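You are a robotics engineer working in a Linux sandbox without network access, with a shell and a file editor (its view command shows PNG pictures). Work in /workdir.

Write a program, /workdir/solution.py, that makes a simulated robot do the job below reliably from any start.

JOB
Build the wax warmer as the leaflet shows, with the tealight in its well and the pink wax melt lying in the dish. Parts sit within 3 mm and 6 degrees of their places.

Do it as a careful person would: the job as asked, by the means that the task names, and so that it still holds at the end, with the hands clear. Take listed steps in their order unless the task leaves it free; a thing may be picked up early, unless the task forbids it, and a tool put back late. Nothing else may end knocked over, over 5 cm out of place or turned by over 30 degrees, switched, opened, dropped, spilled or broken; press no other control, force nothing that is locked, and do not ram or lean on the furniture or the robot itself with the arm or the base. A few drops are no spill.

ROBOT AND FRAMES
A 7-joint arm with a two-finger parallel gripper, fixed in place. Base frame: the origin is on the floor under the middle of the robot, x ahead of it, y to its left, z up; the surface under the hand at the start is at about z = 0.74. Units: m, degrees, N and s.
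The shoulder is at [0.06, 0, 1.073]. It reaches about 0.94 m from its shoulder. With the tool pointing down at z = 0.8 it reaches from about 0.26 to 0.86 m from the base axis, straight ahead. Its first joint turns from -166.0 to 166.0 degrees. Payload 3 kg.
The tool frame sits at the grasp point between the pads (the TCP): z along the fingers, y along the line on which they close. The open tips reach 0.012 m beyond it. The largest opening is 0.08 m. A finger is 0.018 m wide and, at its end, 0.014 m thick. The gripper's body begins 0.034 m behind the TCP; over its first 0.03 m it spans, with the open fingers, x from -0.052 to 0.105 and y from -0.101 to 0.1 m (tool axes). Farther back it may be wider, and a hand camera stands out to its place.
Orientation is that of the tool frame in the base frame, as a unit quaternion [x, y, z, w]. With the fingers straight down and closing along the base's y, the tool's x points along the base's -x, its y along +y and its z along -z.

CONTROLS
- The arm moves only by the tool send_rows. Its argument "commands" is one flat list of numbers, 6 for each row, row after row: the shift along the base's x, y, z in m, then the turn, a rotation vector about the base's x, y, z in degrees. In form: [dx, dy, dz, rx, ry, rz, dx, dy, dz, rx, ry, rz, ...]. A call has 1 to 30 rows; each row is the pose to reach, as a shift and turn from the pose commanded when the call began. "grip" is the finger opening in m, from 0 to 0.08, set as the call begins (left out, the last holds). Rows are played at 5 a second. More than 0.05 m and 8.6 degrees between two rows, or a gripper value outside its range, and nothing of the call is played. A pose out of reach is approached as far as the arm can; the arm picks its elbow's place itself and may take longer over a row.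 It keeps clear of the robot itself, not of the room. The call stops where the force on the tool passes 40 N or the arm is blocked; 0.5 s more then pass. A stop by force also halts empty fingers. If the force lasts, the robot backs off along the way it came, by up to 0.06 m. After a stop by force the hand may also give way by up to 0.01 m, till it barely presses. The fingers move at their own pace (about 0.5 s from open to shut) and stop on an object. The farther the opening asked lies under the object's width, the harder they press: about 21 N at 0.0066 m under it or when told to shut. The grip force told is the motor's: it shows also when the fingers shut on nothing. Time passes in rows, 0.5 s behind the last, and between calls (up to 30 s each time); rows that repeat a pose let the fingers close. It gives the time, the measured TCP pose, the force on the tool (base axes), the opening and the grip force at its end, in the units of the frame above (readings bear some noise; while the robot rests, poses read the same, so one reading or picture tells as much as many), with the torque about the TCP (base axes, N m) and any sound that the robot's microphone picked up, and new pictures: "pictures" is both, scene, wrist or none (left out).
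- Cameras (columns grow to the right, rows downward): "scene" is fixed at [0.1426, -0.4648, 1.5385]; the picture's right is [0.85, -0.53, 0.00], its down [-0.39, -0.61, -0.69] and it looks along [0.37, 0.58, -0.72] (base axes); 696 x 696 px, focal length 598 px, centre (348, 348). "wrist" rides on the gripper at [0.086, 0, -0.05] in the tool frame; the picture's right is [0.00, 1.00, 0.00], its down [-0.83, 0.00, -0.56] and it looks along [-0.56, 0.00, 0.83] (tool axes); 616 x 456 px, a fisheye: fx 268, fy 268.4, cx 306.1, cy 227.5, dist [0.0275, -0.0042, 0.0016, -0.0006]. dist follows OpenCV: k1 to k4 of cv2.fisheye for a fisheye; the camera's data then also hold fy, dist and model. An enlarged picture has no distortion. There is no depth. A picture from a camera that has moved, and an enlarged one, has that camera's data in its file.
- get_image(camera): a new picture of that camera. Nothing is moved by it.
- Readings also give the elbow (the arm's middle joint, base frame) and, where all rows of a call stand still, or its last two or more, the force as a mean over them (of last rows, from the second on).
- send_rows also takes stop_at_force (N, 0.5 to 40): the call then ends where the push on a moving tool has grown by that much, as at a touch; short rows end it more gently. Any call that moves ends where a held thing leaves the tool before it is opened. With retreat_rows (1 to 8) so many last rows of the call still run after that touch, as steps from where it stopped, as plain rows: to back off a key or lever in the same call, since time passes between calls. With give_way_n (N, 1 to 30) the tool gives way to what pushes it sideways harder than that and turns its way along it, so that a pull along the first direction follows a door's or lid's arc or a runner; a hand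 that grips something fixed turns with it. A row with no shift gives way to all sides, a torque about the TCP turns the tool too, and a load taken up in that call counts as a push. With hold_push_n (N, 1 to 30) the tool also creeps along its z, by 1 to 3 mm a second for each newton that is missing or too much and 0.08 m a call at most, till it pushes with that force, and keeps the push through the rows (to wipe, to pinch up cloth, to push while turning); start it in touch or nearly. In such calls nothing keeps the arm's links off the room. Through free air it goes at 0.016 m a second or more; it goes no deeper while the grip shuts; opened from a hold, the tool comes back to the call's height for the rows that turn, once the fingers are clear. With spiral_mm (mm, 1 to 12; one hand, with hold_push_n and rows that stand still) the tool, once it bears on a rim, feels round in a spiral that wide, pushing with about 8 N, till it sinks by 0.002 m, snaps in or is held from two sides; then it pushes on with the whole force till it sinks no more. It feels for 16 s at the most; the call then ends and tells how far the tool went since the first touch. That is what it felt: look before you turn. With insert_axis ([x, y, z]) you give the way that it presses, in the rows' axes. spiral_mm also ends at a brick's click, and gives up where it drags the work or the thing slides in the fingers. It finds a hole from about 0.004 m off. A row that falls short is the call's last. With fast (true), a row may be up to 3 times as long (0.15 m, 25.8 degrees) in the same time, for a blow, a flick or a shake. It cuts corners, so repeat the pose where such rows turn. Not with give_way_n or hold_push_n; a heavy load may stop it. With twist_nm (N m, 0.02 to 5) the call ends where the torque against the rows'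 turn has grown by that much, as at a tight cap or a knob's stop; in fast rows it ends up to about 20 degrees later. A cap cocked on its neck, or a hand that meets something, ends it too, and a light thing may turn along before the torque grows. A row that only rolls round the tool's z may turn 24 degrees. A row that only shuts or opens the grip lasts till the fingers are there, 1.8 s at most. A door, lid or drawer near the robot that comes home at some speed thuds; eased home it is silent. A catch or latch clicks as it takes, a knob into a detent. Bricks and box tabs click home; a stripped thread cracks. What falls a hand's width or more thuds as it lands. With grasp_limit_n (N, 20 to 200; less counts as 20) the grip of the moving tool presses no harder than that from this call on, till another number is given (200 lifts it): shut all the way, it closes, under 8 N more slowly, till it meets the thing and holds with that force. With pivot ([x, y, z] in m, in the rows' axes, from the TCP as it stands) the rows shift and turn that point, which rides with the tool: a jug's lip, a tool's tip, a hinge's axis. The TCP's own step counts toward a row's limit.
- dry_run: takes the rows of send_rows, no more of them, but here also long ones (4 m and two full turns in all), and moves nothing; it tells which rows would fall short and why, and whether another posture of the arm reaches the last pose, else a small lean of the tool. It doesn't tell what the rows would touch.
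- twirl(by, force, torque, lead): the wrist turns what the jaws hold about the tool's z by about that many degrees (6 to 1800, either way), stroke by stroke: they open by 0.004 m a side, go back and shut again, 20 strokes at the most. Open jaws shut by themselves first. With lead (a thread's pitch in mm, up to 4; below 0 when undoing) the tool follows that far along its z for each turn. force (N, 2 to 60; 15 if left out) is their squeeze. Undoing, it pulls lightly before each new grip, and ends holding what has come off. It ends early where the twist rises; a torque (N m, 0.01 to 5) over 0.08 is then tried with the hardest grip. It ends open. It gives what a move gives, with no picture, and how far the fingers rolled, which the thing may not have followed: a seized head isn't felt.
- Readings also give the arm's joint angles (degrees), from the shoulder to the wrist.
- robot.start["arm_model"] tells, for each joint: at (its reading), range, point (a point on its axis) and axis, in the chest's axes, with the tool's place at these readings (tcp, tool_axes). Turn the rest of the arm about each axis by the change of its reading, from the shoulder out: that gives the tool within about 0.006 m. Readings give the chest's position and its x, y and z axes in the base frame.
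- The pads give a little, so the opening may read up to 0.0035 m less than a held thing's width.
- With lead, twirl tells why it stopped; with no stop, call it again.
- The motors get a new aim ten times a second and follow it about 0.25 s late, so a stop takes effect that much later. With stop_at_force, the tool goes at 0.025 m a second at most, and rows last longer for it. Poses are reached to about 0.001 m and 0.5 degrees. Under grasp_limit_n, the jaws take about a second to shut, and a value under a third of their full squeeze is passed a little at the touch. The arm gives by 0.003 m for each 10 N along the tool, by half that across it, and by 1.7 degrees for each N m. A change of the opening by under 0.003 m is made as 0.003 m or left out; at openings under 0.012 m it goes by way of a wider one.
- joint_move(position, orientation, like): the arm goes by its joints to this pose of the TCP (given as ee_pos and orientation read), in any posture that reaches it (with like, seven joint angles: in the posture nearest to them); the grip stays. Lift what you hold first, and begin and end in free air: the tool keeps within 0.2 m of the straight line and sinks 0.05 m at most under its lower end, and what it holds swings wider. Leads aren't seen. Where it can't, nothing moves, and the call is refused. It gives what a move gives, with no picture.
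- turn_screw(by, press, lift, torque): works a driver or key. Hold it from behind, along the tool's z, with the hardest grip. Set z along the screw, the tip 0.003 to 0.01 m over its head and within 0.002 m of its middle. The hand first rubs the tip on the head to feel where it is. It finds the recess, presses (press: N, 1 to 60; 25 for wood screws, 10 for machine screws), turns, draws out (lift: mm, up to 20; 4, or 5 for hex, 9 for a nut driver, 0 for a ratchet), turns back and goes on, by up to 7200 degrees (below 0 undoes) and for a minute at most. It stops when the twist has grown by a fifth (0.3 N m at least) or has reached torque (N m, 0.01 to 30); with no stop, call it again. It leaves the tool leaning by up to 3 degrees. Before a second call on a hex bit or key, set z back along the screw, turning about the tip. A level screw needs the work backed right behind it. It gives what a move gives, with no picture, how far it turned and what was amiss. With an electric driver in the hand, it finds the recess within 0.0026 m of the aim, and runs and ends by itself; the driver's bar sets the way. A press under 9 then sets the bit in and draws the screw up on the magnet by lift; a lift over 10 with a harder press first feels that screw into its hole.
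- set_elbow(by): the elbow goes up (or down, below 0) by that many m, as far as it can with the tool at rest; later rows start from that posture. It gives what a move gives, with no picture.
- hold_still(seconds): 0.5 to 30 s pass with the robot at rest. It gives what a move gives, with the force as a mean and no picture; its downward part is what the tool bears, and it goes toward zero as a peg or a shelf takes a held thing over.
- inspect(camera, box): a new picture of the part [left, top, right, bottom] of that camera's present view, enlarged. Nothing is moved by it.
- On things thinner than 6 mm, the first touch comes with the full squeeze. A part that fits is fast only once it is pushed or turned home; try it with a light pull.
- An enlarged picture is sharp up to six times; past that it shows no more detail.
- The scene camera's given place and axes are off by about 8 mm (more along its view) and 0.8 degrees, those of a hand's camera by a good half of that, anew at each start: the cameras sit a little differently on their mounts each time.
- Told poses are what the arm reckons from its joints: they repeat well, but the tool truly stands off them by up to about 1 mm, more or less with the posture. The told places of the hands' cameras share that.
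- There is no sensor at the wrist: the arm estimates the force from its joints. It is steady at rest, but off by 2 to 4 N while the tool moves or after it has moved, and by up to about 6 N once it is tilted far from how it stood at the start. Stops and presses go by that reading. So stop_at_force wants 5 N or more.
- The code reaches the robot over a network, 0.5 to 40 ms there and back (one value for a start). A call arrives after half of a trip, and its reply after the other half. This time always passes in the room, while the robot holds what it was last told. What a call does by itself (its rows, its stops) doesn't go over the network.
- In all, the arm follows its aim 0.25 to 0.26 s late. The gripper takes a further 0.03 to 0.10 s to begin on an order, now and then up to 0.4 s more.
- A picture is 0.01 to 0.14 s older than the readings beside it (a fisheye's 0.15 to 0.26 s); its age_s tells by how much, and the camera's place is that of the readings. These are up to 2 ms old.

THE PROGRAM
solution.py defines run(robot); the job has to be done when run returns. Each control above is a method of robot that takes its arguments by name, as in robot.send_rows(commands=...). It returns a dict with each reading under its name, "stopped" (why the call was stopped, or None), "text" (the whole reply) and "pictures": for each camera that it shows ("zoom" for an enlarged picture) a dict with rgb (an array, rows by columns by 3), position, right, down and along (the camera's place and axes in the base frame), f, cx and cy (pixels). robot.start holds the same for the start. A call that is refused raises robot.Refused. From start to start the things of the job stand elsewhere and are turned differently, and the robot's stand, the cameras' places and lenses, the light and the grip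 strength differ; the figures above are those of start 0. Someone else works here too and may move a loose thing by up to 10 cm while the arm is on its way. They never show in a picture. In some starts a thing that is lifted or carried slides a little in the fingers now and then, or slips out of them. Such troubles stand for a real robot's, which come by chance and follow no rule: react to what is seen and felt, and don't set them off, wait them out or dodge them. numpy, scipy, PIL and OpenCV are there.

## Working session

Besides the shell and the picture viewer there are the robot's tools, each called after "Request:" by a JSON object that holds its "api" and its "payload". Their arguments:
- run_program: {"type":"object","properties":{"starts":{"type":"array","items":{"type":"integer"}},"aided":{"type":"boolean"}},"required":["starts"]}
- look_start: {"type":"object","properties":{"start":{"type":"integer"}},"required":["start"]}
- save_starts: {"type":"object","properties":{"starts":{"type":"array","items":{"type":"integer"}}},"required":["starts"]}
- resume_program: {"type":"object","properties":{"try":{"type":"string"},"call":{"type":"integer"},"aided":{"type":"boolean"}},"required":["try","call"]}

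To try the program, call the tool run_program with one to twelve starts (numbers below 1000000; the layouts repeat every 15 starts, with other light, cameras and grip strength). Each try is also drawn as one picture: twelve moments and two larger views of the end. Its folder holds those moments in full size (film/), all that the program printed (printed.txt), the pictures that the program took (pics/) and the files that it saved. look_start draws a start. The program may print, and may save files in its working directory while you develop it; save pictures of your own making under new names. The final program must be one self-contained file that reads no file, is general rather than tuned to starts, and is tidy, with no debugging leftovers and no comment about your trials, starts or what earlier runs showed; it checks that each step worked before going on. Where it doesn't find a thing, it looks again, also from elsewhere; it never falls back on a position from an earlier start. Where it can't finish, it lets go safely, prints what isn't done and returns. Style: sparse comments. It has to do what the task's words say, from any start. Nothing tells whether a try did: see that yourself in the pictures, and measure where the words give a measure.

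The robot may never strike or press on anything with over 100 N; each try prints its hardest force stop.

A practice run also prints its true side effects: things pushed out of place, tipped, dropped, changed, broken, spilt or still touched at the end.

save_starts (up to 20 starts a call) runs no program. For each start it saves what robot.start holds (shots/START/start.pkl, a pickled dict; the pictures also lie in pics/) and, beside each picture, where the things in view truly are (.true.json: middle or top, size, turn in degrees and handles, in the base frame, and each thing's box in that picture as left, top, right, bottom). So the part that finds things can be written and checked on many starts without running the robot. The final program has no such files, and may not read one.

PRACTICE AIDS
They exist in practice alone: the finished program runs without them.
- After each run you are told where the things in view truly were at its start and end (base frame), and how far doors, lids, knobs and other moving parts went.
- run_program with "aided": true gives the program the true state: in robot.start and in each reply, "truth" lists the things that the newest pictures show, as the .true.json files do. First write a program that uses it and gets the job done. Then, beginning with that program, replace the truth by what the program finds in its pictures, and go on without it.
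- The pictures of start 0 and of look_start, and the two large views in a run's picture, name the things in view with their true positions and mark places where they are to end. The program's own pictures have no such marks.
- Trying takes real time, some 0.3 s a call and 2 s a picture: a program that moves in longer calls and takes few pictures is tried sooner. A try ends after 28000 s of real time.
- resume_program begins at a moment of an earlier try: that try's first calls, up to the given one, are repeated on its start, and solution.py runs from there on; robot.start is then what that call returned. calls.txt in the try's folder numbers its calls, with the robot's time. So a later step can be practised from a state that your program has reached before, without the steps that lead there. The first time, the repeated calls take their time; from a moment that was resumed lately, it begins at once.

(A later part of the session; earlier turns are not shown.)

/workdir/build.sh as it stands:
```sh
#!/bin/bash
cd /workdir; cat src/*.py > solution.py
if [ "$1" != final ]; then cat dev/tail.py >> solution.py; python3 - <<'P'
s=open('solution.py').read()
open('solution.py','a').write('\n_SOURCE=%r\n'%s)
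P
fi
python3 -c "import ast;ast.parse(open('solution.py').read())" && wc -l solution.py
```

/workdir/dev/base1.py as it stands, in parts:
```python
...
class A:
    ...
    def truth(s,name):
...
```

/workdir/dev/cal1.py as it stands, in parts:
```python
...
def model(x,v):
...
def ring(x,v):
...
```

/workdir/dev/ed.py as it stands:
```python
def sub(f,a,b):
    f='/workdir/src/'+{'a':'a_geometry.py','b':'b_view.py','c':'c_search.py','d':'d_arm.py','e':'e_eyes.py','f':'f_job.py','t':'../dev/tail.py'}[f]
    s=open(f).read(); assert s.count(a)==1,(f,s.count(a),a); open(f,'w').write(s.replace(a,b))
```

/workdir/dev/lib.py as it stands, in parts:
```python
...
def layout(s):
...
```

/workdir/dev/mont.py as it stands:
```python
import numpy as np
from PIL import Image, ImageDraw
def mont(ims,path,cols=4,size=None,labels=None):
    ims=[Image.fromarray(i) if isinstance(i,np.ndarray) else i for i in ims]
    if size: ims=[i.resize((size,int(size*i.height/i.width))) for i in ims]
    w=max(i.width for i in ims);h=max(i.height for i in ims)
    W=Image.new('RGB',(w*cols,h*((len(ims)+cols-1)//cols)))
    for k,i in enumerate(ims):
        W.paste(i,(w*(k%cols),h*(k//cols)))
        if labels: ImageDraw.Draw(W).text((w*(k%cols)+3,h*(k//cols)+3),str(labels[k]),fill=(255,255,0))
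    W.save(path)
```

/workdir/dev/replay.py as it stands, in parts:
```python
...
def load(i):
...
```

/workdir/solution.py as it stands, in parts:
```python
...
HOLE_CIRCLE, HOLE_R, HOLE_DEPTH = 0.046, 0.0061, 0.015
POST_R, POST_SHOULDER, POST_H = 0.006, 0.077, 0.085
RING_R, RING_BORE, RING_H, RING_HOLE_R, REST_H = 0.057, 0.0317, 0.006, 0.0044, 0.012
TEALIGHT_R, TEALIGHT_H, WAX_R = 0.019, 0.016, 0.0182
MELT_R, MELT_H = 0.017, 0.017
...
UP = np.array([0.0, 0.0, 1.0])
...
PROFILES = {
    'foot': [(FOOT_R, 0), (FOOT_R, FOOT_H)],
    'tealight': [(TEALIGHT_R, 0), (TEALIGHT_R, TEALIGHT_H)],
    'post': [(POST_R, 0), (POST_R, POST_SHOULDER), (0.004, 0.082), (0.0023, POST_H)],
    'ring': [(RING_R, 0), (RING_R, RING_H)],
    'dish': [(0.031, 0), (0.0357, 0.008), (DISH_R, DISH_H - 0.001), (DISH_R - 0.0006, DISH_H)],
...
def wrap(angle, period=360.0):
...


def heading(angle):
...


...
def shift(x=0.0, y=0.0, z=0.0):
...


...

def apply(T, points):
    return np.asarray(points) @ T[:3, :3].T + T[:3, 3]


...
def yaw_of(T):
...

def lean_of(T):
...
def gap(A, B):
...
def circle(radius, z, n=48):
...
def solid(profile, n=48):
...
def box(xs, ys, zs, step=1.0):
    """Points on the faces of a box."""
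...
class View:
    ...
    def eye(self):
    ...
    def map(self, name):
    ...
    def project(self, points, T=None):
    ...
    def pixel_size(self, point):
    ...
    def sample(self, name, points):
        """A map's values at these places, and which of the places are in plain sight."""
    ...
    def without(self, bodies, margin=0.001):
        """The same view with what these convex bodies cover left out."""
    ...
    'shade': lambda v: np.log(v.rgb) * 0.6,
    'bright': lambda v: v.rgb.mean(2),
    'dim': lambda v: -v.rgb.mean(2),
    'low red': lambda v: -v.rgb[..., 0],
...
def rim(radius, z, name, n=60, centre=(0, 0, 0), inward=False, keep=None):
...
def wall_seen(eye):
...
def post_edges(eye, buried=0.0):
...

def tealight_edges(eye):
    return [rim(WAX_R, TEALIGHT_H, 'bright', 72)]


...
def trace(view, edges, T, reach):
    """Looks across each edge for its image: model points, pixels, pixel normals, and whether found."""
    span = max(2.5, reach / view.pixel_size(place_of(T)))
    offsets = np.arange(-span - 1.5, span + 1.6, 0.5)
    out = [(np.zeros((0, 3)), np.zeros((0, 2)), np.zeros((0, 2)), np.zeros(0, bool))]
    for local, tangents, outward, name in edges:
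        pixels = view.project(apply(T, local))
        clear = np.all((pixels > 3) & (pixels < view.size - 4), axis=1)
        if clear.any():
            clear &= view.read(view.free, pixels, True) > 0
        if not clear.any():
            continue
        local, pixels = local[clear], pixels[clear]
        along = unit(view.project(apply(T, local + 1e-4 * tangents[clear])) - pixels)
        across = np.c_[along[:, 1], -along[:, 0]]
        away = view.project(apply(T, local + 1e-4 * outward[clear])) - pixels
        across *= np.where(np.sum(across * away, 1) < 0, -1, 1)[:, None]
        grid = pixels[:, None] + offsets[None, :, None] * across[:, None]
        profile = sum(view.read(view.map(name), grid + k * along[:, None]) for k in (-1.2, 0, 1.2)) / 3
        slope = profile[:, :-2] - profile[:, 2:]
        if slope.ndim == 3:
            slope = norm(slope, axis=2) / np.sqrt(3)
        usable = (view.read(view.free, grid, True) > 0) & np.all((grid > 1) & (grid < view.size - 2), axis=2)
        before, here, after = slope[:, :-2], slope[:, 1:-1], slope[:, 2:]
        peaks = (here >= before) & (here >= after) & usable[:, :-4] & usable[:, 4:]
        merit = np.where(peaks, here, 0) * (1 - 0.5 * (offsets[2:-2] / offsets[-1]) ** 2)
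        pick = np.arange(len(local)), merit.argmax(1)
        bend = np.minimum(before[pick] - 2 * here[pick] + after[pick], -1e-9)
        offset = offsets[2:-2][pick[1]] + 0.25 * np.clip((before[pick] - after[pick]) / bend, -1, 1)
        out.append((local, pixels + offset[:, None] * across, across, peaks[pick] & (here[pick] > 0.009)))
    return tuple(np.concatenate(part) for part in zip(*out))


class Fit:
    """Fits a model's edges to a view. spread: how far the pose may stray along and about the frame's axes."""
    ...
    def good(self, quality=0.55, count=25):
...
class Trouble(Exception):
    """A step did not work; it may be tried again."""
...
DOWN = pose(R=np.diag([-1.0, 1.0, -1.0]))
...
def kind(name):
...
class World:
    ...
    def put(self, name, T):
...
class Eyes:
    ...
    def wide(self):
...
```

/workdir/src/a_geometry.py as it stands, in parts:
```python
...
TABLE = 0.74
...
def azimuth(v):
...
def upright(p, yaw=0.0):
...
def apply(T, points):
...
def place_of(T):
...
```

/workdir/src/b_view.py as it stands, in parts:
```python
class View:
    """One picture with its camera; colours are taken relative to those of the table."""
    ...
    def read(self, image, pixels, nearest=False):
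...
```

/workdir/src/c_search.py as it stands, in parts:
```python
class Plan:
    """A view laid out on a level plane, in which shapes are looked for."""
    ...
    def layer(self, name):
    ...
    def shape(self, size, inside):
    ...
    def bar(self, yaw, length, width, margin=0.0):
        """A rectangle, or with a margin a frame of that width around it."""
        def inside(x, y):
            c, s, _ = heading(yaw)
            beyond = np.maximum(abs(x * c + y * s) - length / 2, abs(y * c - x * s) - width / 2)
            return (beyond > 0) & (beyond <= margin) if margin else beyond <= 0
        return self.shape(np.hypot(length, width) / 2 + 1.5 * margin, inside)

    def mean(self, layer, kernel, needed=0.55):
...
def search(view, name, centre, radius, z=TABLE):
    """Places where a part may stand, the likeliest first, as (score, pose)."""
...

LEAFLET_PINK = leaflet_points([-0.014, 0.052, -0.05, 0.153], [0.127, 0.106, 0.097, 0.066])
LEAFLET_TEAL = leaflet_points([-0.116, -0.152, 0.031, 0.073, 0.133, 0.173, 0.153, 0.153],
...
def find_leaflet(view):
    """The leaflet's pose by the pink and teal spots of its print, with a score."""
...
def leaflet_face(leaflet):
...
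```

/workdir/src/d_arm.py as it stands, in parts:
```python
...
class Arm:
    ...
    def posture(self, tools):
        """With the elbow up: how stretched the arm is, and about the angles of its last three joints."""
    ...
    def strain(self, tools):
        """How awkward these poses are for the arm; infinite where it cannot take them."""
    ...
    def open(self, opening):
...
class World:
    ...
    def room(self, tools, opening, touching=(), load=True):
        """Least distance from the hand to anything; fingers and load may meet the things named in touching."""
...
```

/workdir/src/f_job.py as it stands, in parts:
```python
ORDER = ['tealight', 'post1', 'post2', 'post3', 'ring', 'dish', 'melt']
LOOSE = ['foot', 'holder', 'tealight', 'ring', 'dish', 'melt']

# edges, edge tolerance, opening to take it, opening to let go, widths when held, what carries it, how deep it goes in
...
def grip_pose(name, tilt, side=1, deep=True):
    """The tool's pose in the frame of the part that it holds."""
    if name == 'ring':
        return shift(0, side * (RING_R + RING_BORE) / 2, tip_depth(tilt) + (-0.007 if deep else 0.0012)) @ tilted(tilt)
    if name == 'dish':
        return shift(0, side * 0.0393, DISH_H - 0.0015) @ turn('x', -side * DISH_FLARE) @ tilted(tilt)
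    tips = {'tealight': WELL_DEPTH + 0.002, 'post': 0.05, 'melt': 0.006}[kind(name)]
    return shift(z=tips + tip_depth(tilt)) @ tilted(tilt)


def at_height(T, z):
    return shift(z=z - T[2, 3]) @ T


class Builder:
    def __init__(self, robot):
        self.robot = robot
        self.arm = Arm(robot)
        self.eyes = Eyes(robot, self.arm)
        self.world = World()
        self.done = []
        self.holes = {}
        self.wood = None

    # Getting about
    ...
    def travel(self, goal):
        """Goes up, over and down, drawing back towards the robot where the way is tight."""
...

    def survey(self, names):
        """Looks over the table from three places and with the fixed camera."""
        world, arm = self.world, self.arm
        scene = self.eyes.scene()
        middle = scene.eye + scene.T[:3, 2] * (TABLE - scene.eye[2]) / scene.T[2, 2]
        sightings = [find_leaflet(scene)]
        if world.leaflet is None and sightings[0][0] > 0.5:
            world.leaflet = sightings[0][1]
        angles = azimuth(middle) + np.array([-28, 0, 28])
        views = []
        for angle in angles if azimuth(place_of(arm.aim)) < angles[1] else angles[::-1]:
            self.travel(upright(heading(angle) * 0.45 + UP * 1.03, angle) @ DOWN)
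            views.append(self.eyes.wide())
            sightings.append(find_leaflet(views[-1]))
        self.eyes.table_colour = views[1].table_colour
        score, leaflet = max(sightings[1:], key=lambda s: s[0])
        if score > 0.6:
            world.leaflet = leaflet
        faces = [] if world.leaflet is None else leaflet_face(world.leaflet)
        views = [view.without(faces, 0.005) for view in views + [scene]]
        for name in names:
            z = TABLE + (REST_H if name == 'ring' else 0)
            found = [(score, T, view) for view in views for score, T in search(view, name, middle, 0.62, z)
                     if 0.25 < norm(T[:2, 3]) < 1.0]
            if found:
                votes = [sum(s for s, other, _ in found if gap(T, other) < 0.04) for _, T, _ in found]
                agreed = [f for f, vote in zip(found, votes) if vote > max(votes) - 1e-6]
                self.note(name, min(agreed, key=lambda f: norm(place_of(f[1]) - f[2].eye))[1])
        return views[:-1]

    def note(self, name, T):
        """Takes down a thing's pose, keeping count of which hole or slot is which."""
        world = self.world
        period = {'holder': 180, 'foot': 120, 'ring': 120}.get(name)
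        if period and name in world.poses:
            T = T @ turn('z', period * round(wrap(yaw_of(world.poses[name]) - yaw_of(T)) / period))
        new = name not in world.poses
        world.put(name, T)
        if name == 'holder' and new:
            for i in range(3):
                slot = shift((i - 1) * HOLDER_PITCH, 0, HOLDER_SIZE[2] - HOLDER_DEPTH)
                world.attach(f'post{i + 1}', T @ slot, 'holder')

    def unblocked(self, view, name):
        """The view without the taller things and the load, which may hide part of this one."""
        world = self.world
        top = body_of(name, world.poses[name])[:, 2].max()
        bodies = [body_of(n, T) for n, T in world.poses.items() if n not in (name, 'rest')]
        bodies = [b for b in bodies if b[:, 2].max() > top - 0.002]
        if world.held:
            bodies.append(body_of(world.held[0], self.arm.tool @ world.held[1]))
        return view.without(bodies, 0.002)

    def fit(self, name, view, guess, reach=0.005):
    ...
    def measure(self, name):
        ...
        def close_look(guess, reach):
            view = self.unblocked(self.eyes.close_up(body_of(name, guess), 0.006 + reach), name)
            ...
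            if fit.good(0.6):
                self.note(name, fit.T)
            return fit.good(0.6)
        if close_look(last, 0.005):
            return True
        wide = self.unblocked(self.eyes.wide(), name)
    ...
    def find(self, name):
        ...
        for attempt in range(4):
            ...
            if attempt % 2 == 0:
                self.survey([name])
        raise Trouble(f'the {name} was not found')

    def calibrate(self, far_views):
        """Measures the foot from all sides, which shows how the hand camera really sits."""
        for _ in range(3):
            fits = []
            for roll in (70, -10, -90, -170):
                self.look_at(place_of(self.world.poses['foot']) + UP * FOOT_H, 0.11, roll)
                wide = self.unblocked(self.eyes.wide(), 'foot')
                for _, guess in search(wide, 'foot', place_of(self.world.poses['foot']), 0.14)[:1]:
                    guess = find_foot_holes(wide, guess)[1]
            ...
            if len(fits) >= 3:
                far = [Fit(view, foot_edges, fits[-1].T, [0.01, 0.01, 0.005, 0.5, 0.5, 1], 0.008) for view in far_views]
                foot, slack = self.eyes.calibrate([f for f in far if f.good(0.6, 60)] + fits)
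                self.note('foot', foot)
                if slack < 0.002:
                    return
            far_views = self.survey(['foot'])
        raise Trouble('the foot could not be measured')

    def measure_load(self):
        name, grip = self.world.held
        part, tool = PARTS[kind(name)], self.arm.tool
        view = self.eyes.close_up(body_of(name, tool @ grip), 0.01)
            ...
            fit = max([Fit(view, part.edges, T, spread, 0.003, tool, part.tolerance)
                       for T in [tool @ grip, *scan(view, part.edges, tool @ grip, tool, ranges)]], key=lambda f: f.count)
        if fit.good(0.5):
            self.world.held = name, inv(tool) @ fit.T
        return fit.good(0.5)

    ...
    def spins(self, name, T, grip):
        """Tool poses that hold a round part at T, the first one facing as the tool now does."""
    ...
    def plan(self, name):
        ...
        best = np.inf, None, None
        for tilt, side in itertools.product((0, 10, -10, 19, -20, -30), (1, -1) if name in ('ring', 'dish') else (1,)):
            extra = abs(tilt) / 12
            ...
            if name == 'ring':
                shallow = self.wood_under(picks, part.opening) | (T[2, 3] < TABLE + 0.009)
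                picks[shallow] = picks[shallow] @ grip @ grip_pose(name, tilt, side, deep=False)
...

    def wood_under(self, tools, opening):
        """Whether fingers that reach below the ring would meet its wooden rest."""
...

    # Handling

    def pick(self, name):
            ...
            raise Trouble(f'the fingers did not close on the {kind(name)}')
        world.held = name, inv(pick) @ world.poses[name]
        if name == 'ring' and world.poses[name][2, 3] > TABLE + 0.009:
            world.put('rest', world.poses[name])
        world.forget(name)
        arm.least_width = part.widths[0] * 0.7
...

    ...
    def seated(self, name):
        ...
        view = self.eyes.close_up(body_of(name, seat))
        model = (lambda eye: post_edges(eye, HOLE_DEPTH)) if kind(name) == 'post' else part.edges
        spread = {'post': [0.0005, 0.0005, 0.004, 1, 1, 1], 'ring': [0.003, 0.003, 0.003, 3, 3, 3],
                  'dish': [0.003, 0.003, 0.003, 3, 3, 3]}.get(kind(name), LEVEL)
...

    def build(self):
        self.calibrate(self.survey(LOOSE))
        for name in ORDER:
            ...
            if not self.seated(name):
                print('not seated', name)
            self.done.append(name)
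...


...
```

View /workdir/a.png

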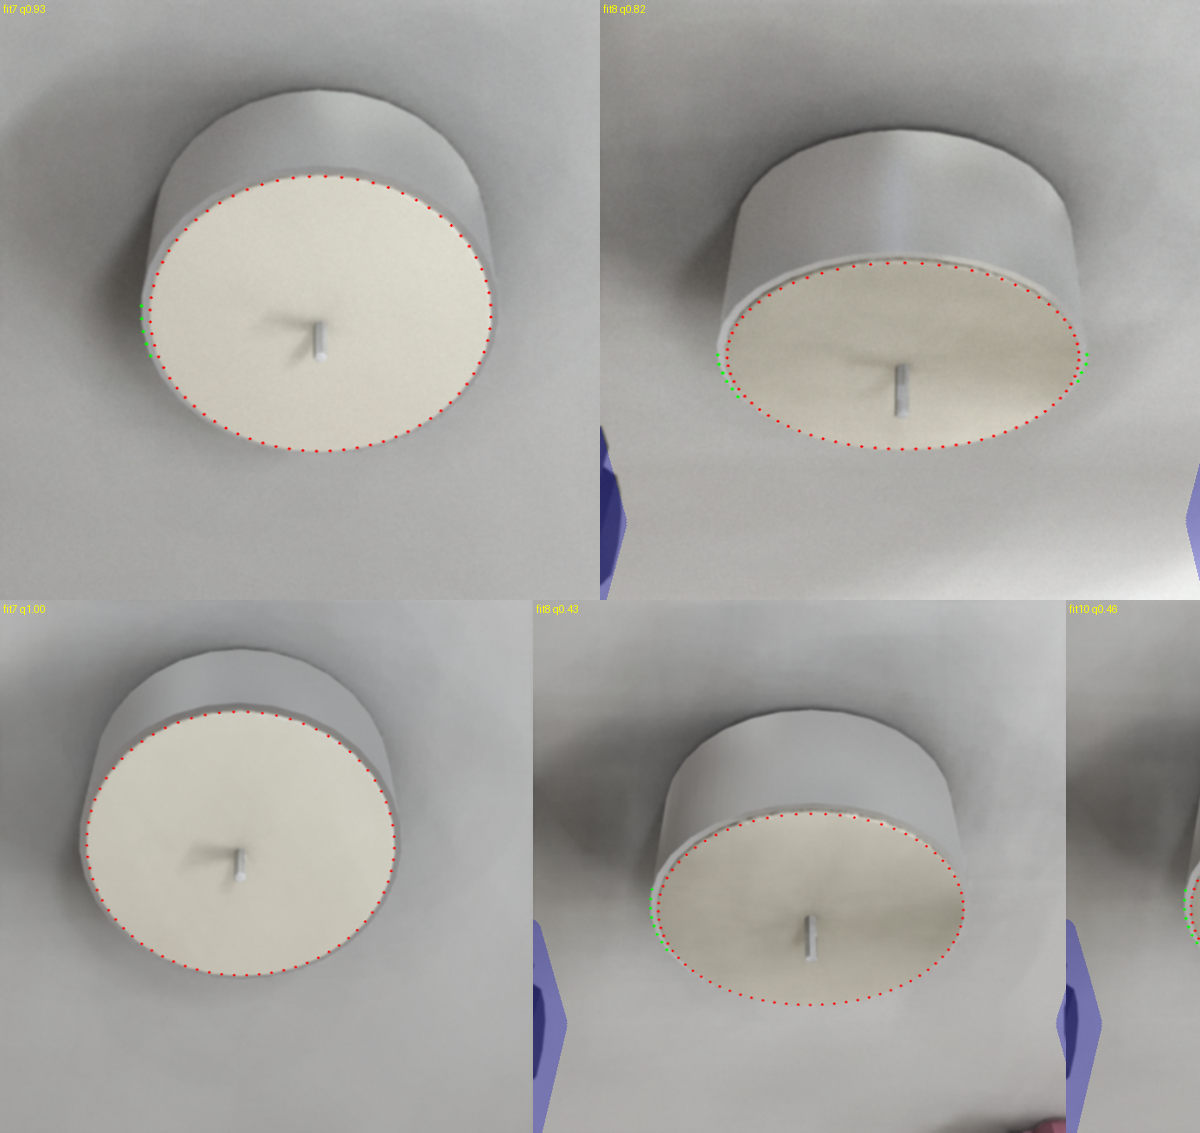

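```bash
cd /workdir; python3 dev/replay.py 008_start3 14 -v 2>&1 | grep fit | cut -c1-130 | sed -n '1,2p;8,11p'; grep fit runs/008_start3/printed.txt | cut -c1-130| sed -n '1,2p;8,11p'; python3 - <<'E'
import pickle,numpy as np
from PIL import Image
s=pickle.load(open('/workdir/shots/3/start.pkl','rb')); a=s['pictures']['wrist']['rgb']; b=np.asarray(Image.open('/workdir/runs/008_start3/pics/000_wrist.png').convert('RGB')); print(a.dtype,a.shape,np.abs(a.astype(int)-b).mean(), Image.open('/workdir/runs/008_start3/pics/000_wrist.png').format)
E
df -h /workdir | tail -1; du -sh runs/008_start0
```

```text
    fit0 @10 calibrate foot_edges zoom q1.00 n214 [565.3 189.8 739.7] lean 0.2 yaw 102 d[ 1.  -0.3 -0.3] ERR[-0.7 -1.2 -0.3] tilt0
    fit1 @13 calibrate foot_edges zoom q0.97 n204 [566.9 191.6 739.8] lean 0.1 yaw 102 d[ 0.7 -0.2 -0.2] ERR[ 0.9  0.6 -0.2] tilt0
    fit7 @23 fit tealight_edges zoom q0.93 n67 [679.8 489.6 740.1] lean 0.0 yaw -2 d[-4.3 -1.8  0.1] ERR[-1.2  1.6  0.1] tilt0
    fit8 @25 fit tealight_edges zoom q0.82 n59 [680.2 489.8 740.2] lean 0.0 yaw 4 d[0.4 0.1 0.1] ERR[-0.8  1.8  0.2] tilt0
    fit0 @10 calibrate foot_edges zoom q1.00 n214 [565.3 189.8 739.7] lean 0.2 yaw 102 d[ 1.  -0.3 -0.3] ERR[-0.7 -1.2 -0.3] tilt0
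    fit1 @13 calibrate foot_edges zoom q0.97 n204 [566.9 191.6 739.8] lean 0.1 yaw 102 d[ 0.7 -0.2 -0.2] ERR[ 0.9  0.6 -0.2] tilt0
    fit7 @23 fit tealight_edges zoom q0.92 n66 [679.8 489.6 740.1] lean 0.0 yaw -2 d[-4.3 -1.8  0.1] ERR[-1.2  1.6  0.1] tilt0
    fit8 @25 fit tealight_edges zoom q0.33 n24 [679.9 489.4 740.4] lean 0.1 yaw -2 d[ 0.1 -0.2  0.3] ERR[-1.1  1.4  0.4] tilt0
    fit9 @28 fit tealight_edges zoom q0.90 n65 [679.9 489.6 740.1] lean 0.0 yaw -4 d[0.1 0.  0. ] ERR[-1.1  1.6  0.1] tilt0
    fit10 @30 fit tealight_edges zoom q0.71 n51 [679.8 489.1 740.4] lean 0.1 yaw -4 d[-0.1 -0.5  0.3] ERR[-1.2  1.1  0.4] tilt0
uint8 (456, 616, 3) 0.0 PNG
/dev/vda        252G  1.9G   80G   3% /
49M	runs/008_start0
```

```bash
cd /workdir; cat >> dev/lib.py <<'E'

class FakeRobot:
    def __init__(s,n): s.start=pickle.load(open(f'/workdir/shots/{n}/start.pkl','rb'))
def builder(n):
    b=Builder(FakeRobot(n)); L=layout(n)
    for k in('foot','tealight','ring','dish','melt'):
        t=L[k][0]; b.note(k,upright(t['centre'][:2]+[t['foot_top_z'][0]],t['yaw']+90))
    t=L['holder'][0]; b.note('holder',upright(t['centre'][:2]+[TABLE],t['yaw']))
    b.world.leaflet=find_leaflet(View(b.robot.start['pictures']['scene']))[1]
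    return b
E
cat > dev/t6.py <<'E'
exec(open('/workdir/dev/lib.py').read())
b=builder(5); b.world.leaflet=upright([.443,.8675,.74],-58)
T=b.world.poses['tealight']; print(apply(inv(b.world.leaflet),place_of(T)))
for tilt in (19,22,-20,-30,-38):
    tools=b.spins('tealight',T,inv(grip_pose('tealight',tilt)))
    st=b.arm.posture(tools); room=b.world.room(tools,.06,['tealight','table'])
    for i in np.argsort(st[0])[:3]: print(tilt,round(azimuth(-tools[i,:3,0])),[round(float(x[i]),3) for x in st],b.arm.strain(tools)[i].round(2),room[i].round(4))
m=b.robot.start['arm_model']; print(m['range'], b.arm.upper,b.arm.fore,b.arm.drop,b.arm.offset,np.degrees(b.arm.crook))
E
python3 dev/t6.py
```

```text
[-0.0229 -0.1225  0.    ]
19 70 [1.012, 0.932, 47.506, 2.627] inf 0.0058
19 80 [1.013, 3.677, 47.781, -10.41] inf 0.0115
19 60 [1.014, 5.478, 48.148, 15.609] inf 0.0033
22 70 [1.003, 1.147, 43.762, 2.791] inf 0.0031
22 80 [1.003, 4.516, 44.102, -11.051] inf 0.0103
22 60 [1.004, 6.716, 44.554, 16.551] inf 0.0023
-20 -110 [1.009, 1.001, 46.263, -177.321] inf 0.0239
-20 -100 [1.01, 3.945, 46.559, -190.612] inf 0.0299
-20 -120 [1.01, 5.874, 46.953, -164.093] inf 0.0239
-30 -110 [0.982, 2.51, 23.738, -175.96] 4.18 0.0171
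-30 -100 [0.983, 9.663, 24.7, -195.757] 6.72 0.0241
-30 -120 [0.985, 13.97, 25.955, -156.835] 4.44 0.0171
-38 -110 [0.969, 6.002, 10.242, -173.363] 3.5 0.0136
-38 -100 [0.971, 21.623, 12.058, -204.337] inf 0.0108
-38 -120 [0.973, 29.222, 14.137, -145.808] 2.99 0.0109
[[-164.0, 164.0], [-99.0, 99.0], [-164.0, 164.0], [6.0, 174.0], [-164.0, 164.0], [-33.0, 179.0], [-209.0, 119.0]] 0.32656149497453 0.3927758393791553 0.207007 0.08802443950971799 12.123341876075761
```

```bash
cd /workdir; cat > dev/tail.py <<'E'


# ---- development tracing ----
import pickle as _pk, sys as _sys, traceback as _tb, time as _time
np.set_printoptions(precision=1, suppress=True, linewidth=200)
_LOG=[]; _FITS=[]; _TRACE=[]; _print=print
def _say(*a): _TRACE.append(' '.join(str(x) for x in a))
def print(*a): _say('SAID',*a); _print(*a)
def _mm(T): return '%s lean %.1f yaw %.0f'%(place_of(T)*1e3,lean_of(T),yaw_of(T))
def _things(r):
    t=r.get('truth')
    return [] if not t else (t['things'] if isinstance(t,dict) else t)
_NAMES={'warmer foot':'foot','tealight':'tealight','dish ring':'ring','wax dish':'dish','wax melt':'melt','post holder':'holder','brass post':'post'}
_H=dict(foot=.022,tealight=.016,ring=.006,dish=.029,melt=.017,holder=.022,post=.085)
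def _png(a): return cv2.imencode('.png',np.asarray(a))[1].tobytes()
class _Rec:
    def __init__(s,r): s.r=r; s.start=r.start; s.Refused=r.Refused; s.keep('start',{},r.start); s.truth={t['name']:t for t in _things(r.start)}; s.p=r.start['ee_pos']
    def keep(s,n,k,rep):
        c=dict(rep); c['pictures']={a:dict(p,rgb=_png(p['rgb'])) for a,p in rep.get('pictures',{}).items()}
        for p in rep.get('pictures',{}).values(): p['call']=len(_LOG)
        _LOG.append((n,k,c))
    def __getattr__(s,n):
        f=getattr(s.r,n)
        def g(**k):
            rep=f(**k); s.keep(n,k,rep)
            for t in _things(rep):
                if t['name']=='brass post' or n=='send_rows': continue
                o=s.truth.get(t['name']); s.truth[t['name']]=t
                if o and (norm(np.subtract(o['centre'],t['centre']))>.003 or abs(wrap(o['yaw']-t['yaw']))>4) and norm(np.subtract(t['centre'],s.p))>.07: _say('  MOVED',t['name'],o['centre'],t['centre'],o['yaw'],t['yaw'],t['tilt'])
            s.p=rep.get('ee_pos',s.p)
            if 'wrist_force' in rep and n not in('inspect','get_image'):
                o={a:b for a,b in k.items() if a not in('commands','insert_axis')}
                ex=[l for l in rep['text'].split('\n') if l.split(':')[0] not in('time','ee_pos','orientation','wrist_force','ft_torque','grip_width','finger_force','joint angles','elbow','chest position','chest axes',"joints allow a turn about the tool's z of") and 'mean' not in l and not l.startswith('truth')]
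                _say('  #%d t%.0f %s'%(len(_LOG)-1,rep['time'],'rows%d'%(len(k['commands'])//6) if 'commands' in k else n),o or '',np.array(rep['ee_pos'])*1e3,'F',np.array(rep['wrist_force']),'w%.1f'%(rep['grip_width']*1e3),' | '.join(ex).replace('the force on the tool changed by as much as was asked','force').replace("; the commanded pose now lies on the row's line, as far along as the tool got",'').replace('; the commanded pose is now the measured one','')[:300])
            return rep
        return g
_view0=View.__init__
def _view(s,picture,*a,**k): _view0(s,picture,*a,**k); s.call=picture.get('call',0)
View.__init__=_view
_fit0=Fit.__init__
def _fit(s,view,model,guess,*a,**k):
    _fit0(s,view,model,guess,*a,**k)
    fr_=_sys._getframe(1); who=fr_.f_code.co_name
    while 'name' not in fr_.f_locals and fr_.f_code.co_name.startswith('<'): fr_=fr_.f_back
    nm=kind(fr_.f_locals.get('name','foot')); who=fr_.f_code.co_name
    fr=k.get('frame',a[2] if len(a)>2 else None)
    rel=' d%s'%((place_of(s.T)-place_of(guess))*1e3) if fr is None else ' inhand d%s r%s'%((place_of(inv(fr)@s.T)-place_of(inv(fr)@guess))*1e3,Rotation.from_matrix((inv(fr)@s.T@inv(guess)@fr)[:3,:3]).as_rotvec(degrees=True))
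    tr=[t for t in _things(_LOG[view.call][2]) if _NAMES.get(t['name'])==nm]; t=None
    if tr:
        c=apply(s.T,[0,0,_H[nm]/2]); t=min(tr,key=lambda t:norm(c-t['centre'])); rel+=' ERR%s tilt%s'%((c-t['centre'])*1e3,t['tilt'])
    _say('    fit%d @%d %s %s %s q%.2f n%d %s%s'%(len(_FITS),view.call,who,nm,'zoom' if view.dist is None else 'wide',s.quality,s.count,_mm(s.T),rel))
    _FITS.append(dict(call=view.call,name=nm,who=who,guess=guess,args=a,kw=k,T=s.T,camera=view.T,free=_png(view.free),colour=view.table_colour,q=s.quality,truth=t,
                      points=np.vstack([e[0] for e in model(apply(inv(s.T),view.eye))]),bad=s.pixels[~s.inliers] if s.count else []))
Fit.__init__=_fit
_tr0=Trouble.__init__
def _tr(s,*a): _tr0(s,*a); _say('TROUBLE',*a)
Trouble.__init__=_tr
def _wrap(cls,n):
    f=getattr(cls,n)
    def g(s,*a,**k):
        _say(n,*[x for x in a if isinstance(x,str) or isinstance(x,list) and x and isinstance(x[0],str)])
        r=f(s,*a,**k)
        if n=='take_stock': _say('   ',{a:[int(x) for x in place_of(T)*1e3] for a,T in s.world.poses.items()},'leaflet',None if s.world.leaflet is None else _mm(s.world.leaflet))
        if n=='calibrate': _say('    mount',place_of(s.eyes.mount)*1e3,Rotation.from_matrix(s.eyes.mount[:3,:3]).as_rotvec(degrees=True)*10,_mm(s.world.poses['foot']))
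        if n=='seated' and not r: _say('NOT SEATED')
        return r
    setattr(cls,n,g)
for _n in ('survey','take_stock','calibrate','find','pick','place','seated','recover','put_down','find_lost','stand_up','turn_over'):
    if hasattr(Builder,_n): _wrap(Builder,_n)
_run=run
def run(robot):
    t0=_time.process_time()
    try: _run(_Rec(robot))
    except Trouble as e: print('Trouble',e)
    except Exception: print(_tb.format_exc()[-600:])
    finally:
        _say('cpu %.0f calls %d'%(_time.process_time()-t0,len(_LOG)))
        if '_REPLAY' in globals(): _print('\n'.join(_TRACE))
        else: _pk.dump((_LOG,_FITS),open('log.pkl','wb')); open('source.txt','w').write(_SOURCE); open('trace.txt','w').write('\n'.join(_TRACE)+'\n')
E
cat >> dev/lib.py <<'E'
def load_run(prefix):
    return pickle.load(open(glob.glob(f'/workdir/runs/{prefix}')[0]+'/log.pkl','rb'))
def unpng(b): return cv2.imdecode(np.frombuffer(b,np.uint8),cv2.IMREAD_UNCHANGED)
def picture(LOG,i):
    p=list(LOG[i][2]['pictures'].values())[-1]; return dict(p,rgb=unpng(p['rgb']))
def fit_view(LOG,f):
    v=View(picture(LOG,f['call']),table_colour=f['colour']); v.T=f['camera']; v.free=unpng(f['free']); return v
E
cat > dev/show.py <<'E'
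# show.py RUN fitnumbers... | cN (picture of call N)
exec(open('/workdir/dev/lib.py').read())
ims=[];labels=[]
for a in sys.argv[1:]:
    if 'start' in a: LOG,F=load_run(a); continue
    if a[0]=='c': ims.append(picture(LOG,int(a[1:]))['rgb']); labels.append(a); continue
    f=F[int(a)]; v=fit_view(LOG,f); im=picture(LOG,f['call'])['rgb'].copy(); im[v.free==0]=(im[v.free==0]*.75+[0,0,50]).astype(np.uint8)
    for q in np.clip(v.project(apply(f['T'],f['points'])),-999,2000): cv2.circle(im,tuple(int(a*16) for a in q),16,(255,0,0),-1,cv2.LINE_AA,4)
    for q in f['bad']: cv2.circle(im,tuple(int(a*16) for a in q),20,(0,255,0),-1,cv2.LINE_AA,4)
    ims.append(im); labels.append('%s q%.2f'%(a,f['q']))
c=min(len(ims),3 if len(ims)<=6 else 4); mont(ims,'/workdir/a.png',c,min(600,1500//c),labels)
E
cat > dev/replay.py <<'E'
# replay.py RUN [-c]: plays the logged replies to the run's source (or the current solution.py)
import sys,glob,pickle
import numpy as np, cv2
run_dir=glob.glob(f'/workdir/runs/{sys.argv[1]}')[0]
LOG,_=pickle.load(open(run_dir+'/log.pkl','rb'))
class Stop(BaseException): pass
def load(i):
    rep=dict(LOG[i][2]); rep['pictures']={a:dict(p,rgb=cv2.imdecode(np.frombuffer(p['rgb'],np.uint8),-1)) for a,p in rep['pictures'].items()}
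    return rep
class Robot:
    class Refused(Exception): pass
    def __init__(s): s.i=0; s.start=load(0)
    def __getattr__(s,n):
        def g(**k):
            s.i+=1
            if s.i>=len(LOG) or LOG[s.i][0]!=n or s.i==globals().get('UNTIL'): print('DIVERGED at',s.i,n,file=sys.stderr); raise Stop
            return load(s.i)
        return g
G={'_REPLAY':1}
exec(compile(open('/workdir/solution.py').read() if '-c' in sys.argv else open(run_dir+'/source.txt').read(),'solution','exec'),G)
if __name__=='__main__':
    try: G['run'](Robot())
    except Stop: pass
E
cat > dev/sum.sh <<'E'
#!/bin/bash
for d in "$@"; do for r in /workdir/runs/$d*; do echo "== $r"; grep -E "MOVED|TROUBLE|SAID|NOT |^find|^recover|^put_down|^survey .+|sound|left the|leaves|slid|blocked|short|spiral|^cpu" $r/trace.txt | cut -c1-${W:-170}; done; done
E
python3 - <<'E'
exec(open('dev/ed.py').read())
sub('b',"""    span = max(2.5, reach / view.pixel_size(place_of(T)))
    offsets = np.arange(-span - 1.5, span + 1.6, 0.5)
""","""    pixel = view.pixel_size(place_of(T))
    step = max(0.5, 0.00012 / pixel)
    half = 3 + max(5, round(reach / pixel / step))
    offsets = np.arange(-half, half + 1) * step
""")
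sub('b',"profile = sum(view.read(view.map(name), grid + k * along[:, None]) for k in (-1.2, 0, 1.2)) / 3","profile = sum(view.read(view.map(name), grid + 1.3 * k * step * along[:, None]) for k in range(-2, 3)) / 5")
sub('b',"+ 0.25 * np.clip(","+ step / 2 * np.clip(")
sub('b',"    'bright': lambda v: v.rgb.mean(2),\n","    'cream edge': lambda v: -2.5 * v.blue,\n")
sub('b',"    return [rim(WAX_R, TEALIGHT_H, 'bright', 72)]","    return [rim(WAX_R, TEALIGHT_H, 'cream edge', 72), rim(TEALIGHT_R, 0, 'shade', 60, keep=wall_seen(eye))][:2 - sunk]")
sub('b',"def tealight_edges(eye):","def tealight_edges(eye, sunk=False):")
sub('c',"LEAFLET_PINK = ",'''def find_rest(view, ring):
    """The pose of the two wooden rails under the ring, or None."""
    view = view.without([apply(ring, solid(PROFILES['ring']))])
    x, y = np.meshgrid(np.arange(-0.056, 0.057, 0.008), [-RAIL_GAP - 0.005, RAIL_GAP + 0.005])
    rails = np.c_[x.ravel(), y.ravel(), np.zeros(x.size)]
    steps = np.arange(-0.012, 0.0121, 0.003)
    poses = np.array([upright([ring[0, 3] + dx, ring[1, 3] + dy, TABLE + REST_H - 0.002], yaw)
                      for yaw in np.arange(0, 180, 3) for dx in steps for dy in steps])

    def wood(offset):
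        value, seen = view.sample('wood', (rails + offset) @ poses[:, :3, :3].swapaxes(1, 2) + poses[:, None, :3, 3])
        return (value * seen).sum(1)
    score = wood(0)
    return at_height(poses[score.argmax()], TABLE) if score.max() > 3 else None


LEAFLET_PINK = ''')
E
sed -n '/^def find_rest/,/^LEAFLET_PINK/p' src/c_search.py >/dev/null; python3 - <<'E'
exec(open('/workdir/dev/ed.py').read())
s=open('/workdir/src/c_search.py').read()
a=s.index("def find_rest("); b=s.index("LEAFLET_PINK = ")
s=s[:a]+'''def find_rest(view, ring):
    """The pose of the two wooden rails that show around and inside the ring, or None."""
    plan = Plan(view, TABLE + REST_H - 0.003, place_of(ring), 0.09)
    rays = plan.points - view.eye
    level = plan.points + rays * (ring[2, 3] + RING_H / 2 - plan.points[..., 2:]) / rays[..., 2:]
    radius = norm((level - place_of(ring))[..., :2], axis=2)
    wood = ((plan.layer('wood') - 0.3) * plan.free * ((radius < RING_BORE) | (radius > RING_R))).astype(np.float32)
    near = norm((plan.points - place_of(ring))[..., :2], axis=2) < 0.02
    best = 0.04, None
    for yaw in np.arange(0, 180, 3.0):
        score = cv2.filter2D(wood, -1, plan.bar(yaw, REST_L, REST_W) * REST_W - plan.bar(
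            yaw, REST_L, RAIL_GAP, size=np.hypot(REST_L, REST_W) / 2) * RAIL_GAP) / (REST_W - RAIL_GAP) * near
        if score.max() > best[0]:
            best = score.max(), upright(np.r_[plan.points.reshape(-1, 3)[score.argmax(), :2], TABLE], yaw)
    return best[1]


'''+s[b:]
open('/workdir/src/c_search.py','w').write(s)
sub('c','''        score = cv2.filter2D(wood, -1, plan.bar(yaw, REST_L, REST_W) * REST_W - plan.bar(
            yaw, REST_L, RAIL_GAP, size=np.hypot(REST_L, REST_W) / 2) * RAIL_GAP) / (REST_W - RAIL_GAP) * near
''','''        c, s, _ = heading(yaw)
        rails = plan.shape(0.072, lambda x, y: (abs(x * c + y * s) < REST_L / 2)
                           & (abs(abs(y * c - x * s) - RAIL_OFFSET) < RAIL_W / 2))
        score = cv2.filter2D(wood, -1, rails) * near
''')
sub('a',"RING_R, RING_BORE, RING_H, RING_HOLE_R, REST_H = 0.057, 0.0317, 0.006, 0.0044, 0.012\n","RING_R, RING_BORE, RING_H, RING_HOLE_R = 0.057, 0.0317, 0.006, 0.0044\nREST_L, REST_H, RAIL_W, RAIL_OFFSET = 0.12, 0.012, 0.01, 0.03\n")
sub('f',"""def at_height(T, z):
    return shift(z=z - T[2, 3]) @ T


""","")
sub('a',"def apply(T, points):","def at_height(T, z):\n    return shift(z=z - T[2, 3]) @ T\n\n\ndef apply(T, points):")
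s=open('/workdir/src/f_job.py').read()
a=s.index("    def wood_under("); b=s.index("    # Handling")
s=s[:a]+'''    def over_rails(self, tools, opening):
        """Whether fingers that reach below the ring would meet its rest."""
        if 'rest' not in self.world.poses:
            return np.ones(len(tools), bool)
        fingers = np.vstack([box((-0.011, 0.011), (side * 0.012, side * (opening / 2 + 0.016)), (0.004, 0.012), 0.004)
                             for side in (-1, 1)])
        tools = inv(self.world.poses['rest']) @ tools
        p = abs(fingers @ tools[:, :3, :3].swapaxes(1, 2) + tools[:, None, :3, 3])
        return np.any((p[..., 0] < REST_L / 2 + 0.003) & (abs(p[..., 1] - RAIL_OFFSET) < RAIL_W / 2 + 0.003), axis=1)

'''+s[b:]
a=s.index("    def survey("); b=s.index("    def note(")
s=s[:a]+'''    def survey(self):
        """Views of the table from three places and from the fixed camera."""
        world, arm = self.world, self.arm
        scene = self.eyes.scene()
        if world.leaflet is None:
            score, leaflet = find_leaflet(scene)
            world.leaflet = leaflet if score > 0.5 else None
        angles = azimuth(self.middle) + np.array([-28, 0, 28])
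        views = []
        for angle in angles if azimuth(place_of(arm.aim)) < angles[1] else angles[::-1]:
            self.travel(upright(heading(angle) * 0.45 + UP * 1.03, angle) @ DOWN)
            views.append(self.eyes.wide())
        self.eyes.table_colour = views[1].table_colour
        return views + [scene]

    def take_stock(self, views, names):
        """Notes each thing where most of the views show it."""
        world = self.world
        score, leaflet = max(map(find_leaflet, views[:-1]), key=lambda s: s[0])
        if score > 0.6:
            world.leaflet = leaflet
        faces = [] if world.leaflet is None else leaflet_face(world.leaflet)
        views = [view.without(faces, 0.005) for view in views]
        for name in names:
            z = TABLE + (REST_H if name == 'ring' else 0)
            found = [(score, T, view) for view in views for score, T in search(view, name, self.middle, 0.62, z)
                     if 0.25 < norm(T[:2, 3]) < 1.0]
            if found:
                votes = [sum(s for s, other, _ in found if gap(T, other) < 0.04) for _, T, _ in found]
                agreed = [f for f, vote in zip(found, votes) if vote > max(votes) - 1e-6]
                self.note(name, min(agreed, key=lambda f: norm(place_of(f[1]) - f[2].eye))[1])

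'''+s[b:]
open('/workdir/src/f_job.py','w').write(s)
sub('f',"        self.wood = None\n","""        scene = View(robot.start['pictures']['scene'])
        self.middle = scene.eye + scene.T[:3, 2] * (TABLE - scene.eye[2]) / scene.T[2, 2]
""")
sub('f',"shallow = self.wood_under(picks, part.opening) | (T[2, 3] < TABLE + 0.009)","shallow = self.over_rails(picks, part.opening) | (T[2, 3] < TABLE + 0.009)")
sub('f',"""            if name == 'ring':
                self.wood = self.eyes.wide()
""","")
sub('f',"""        if name == 'ring' and world.poses[name][2, 3] > TABLE + 0.009:
            world.put('rest', world.poses[name])
""","")
sub('f',"""                self.note(name, fit.T)
            return fit.good(0.6)""","""                self.note(name, fit.T)
                if name == 'ring' and name not in self.done:
                    self.note_rest(view)
            return fit.good(0.6)""")
sub('f',"    def unblocked(",'''    def note_rest(self, view):
        poses = self.world.poses
        rest = find_rest(view, poses['ring'])
        if rest is not None and ('rest' not in poses or gap(rest, poses['rest']) > 0.008
                                 or abs(wrap(yaw_of(rest) - yaw_of(poses['rest']), 180)) > 8):
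            poses['rest'] = rest

    def unblocked(''')
sub('f',"                self.survey([name])","                self.take_stock(self.survey(), [name])")
sub('f',"    def calibrate(self, far_views):","    def calibrate(self):")
sub('f',"""        for _ in range(3):
            fits = []
""","""        for _ in range(3):
            views, fits = self.survey(), []
            self.take_stock(views, ['foot', 'holder'])
            if 'foot' not in self.world.poses:
                continue
""")
sub('f',"for view in far_views]","for view in views[:-1]]")
sub('f',"""                self.note('foot', foot)
                if slack < 0.002:
                    return
            far_views = self.survey(['foot'])
""","""                self.note('foot', foot)
                if slack < 0.002:
                    for view in views[:-1]:
                        view.T = view.told @ self.eyes.mount
                    return views
""")
sub('f',"        self.calibrate(self.survey(LOOSE))","        self.take_stock(self.calibrate(), ['holder', 'tealight', 'ring', 'dish', 'melt'])")
sub('f',"LOOSE = ['foot', 'holder', 'tealight', 'ring', 'dish', 'melt']\n","")
sub('f',"(0, 10, -10, 19, -20, -30)","(0, 10, -10, 19, -20, -30, -38)")
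sub('f',"        name, grip = self.world.held\n","        name, grip = self.world.held[0], self.grip\n")
sub('f',"""key=lambda f: f.count)
""","""key=lambda f: f.count)
            if fit.good(0.5):
                self.grip = inv(tool) @ fit.T
""")
sub('f',"        world.held = name, inv(pick) @ world.poses[name]\n","        self.grip = inv(pick) @ world.poses[name]\n        world.held = name, self.grip\n")
sub('f',"        self.holes = {}\n","        self.holes = {}\n        self.grip = None\n")
sub('f',"        model = (lambda eye: post_edges(eye, HOLE_DEPTH)) if kind(name) == 'post' else part.edges\n","        model = {'post': lambda eye: post_edges(eye, HOLE_DEPTH),\n                 'tealight': lambda eye: tealight_edges(eye, sunk=True)}.get(kind(name), part.edges)\n")
sub('f',"                print('not seated', name)","                pass")
E
./build.sh; rm -rf runs/008*
```

```text
1461 solution.py
```

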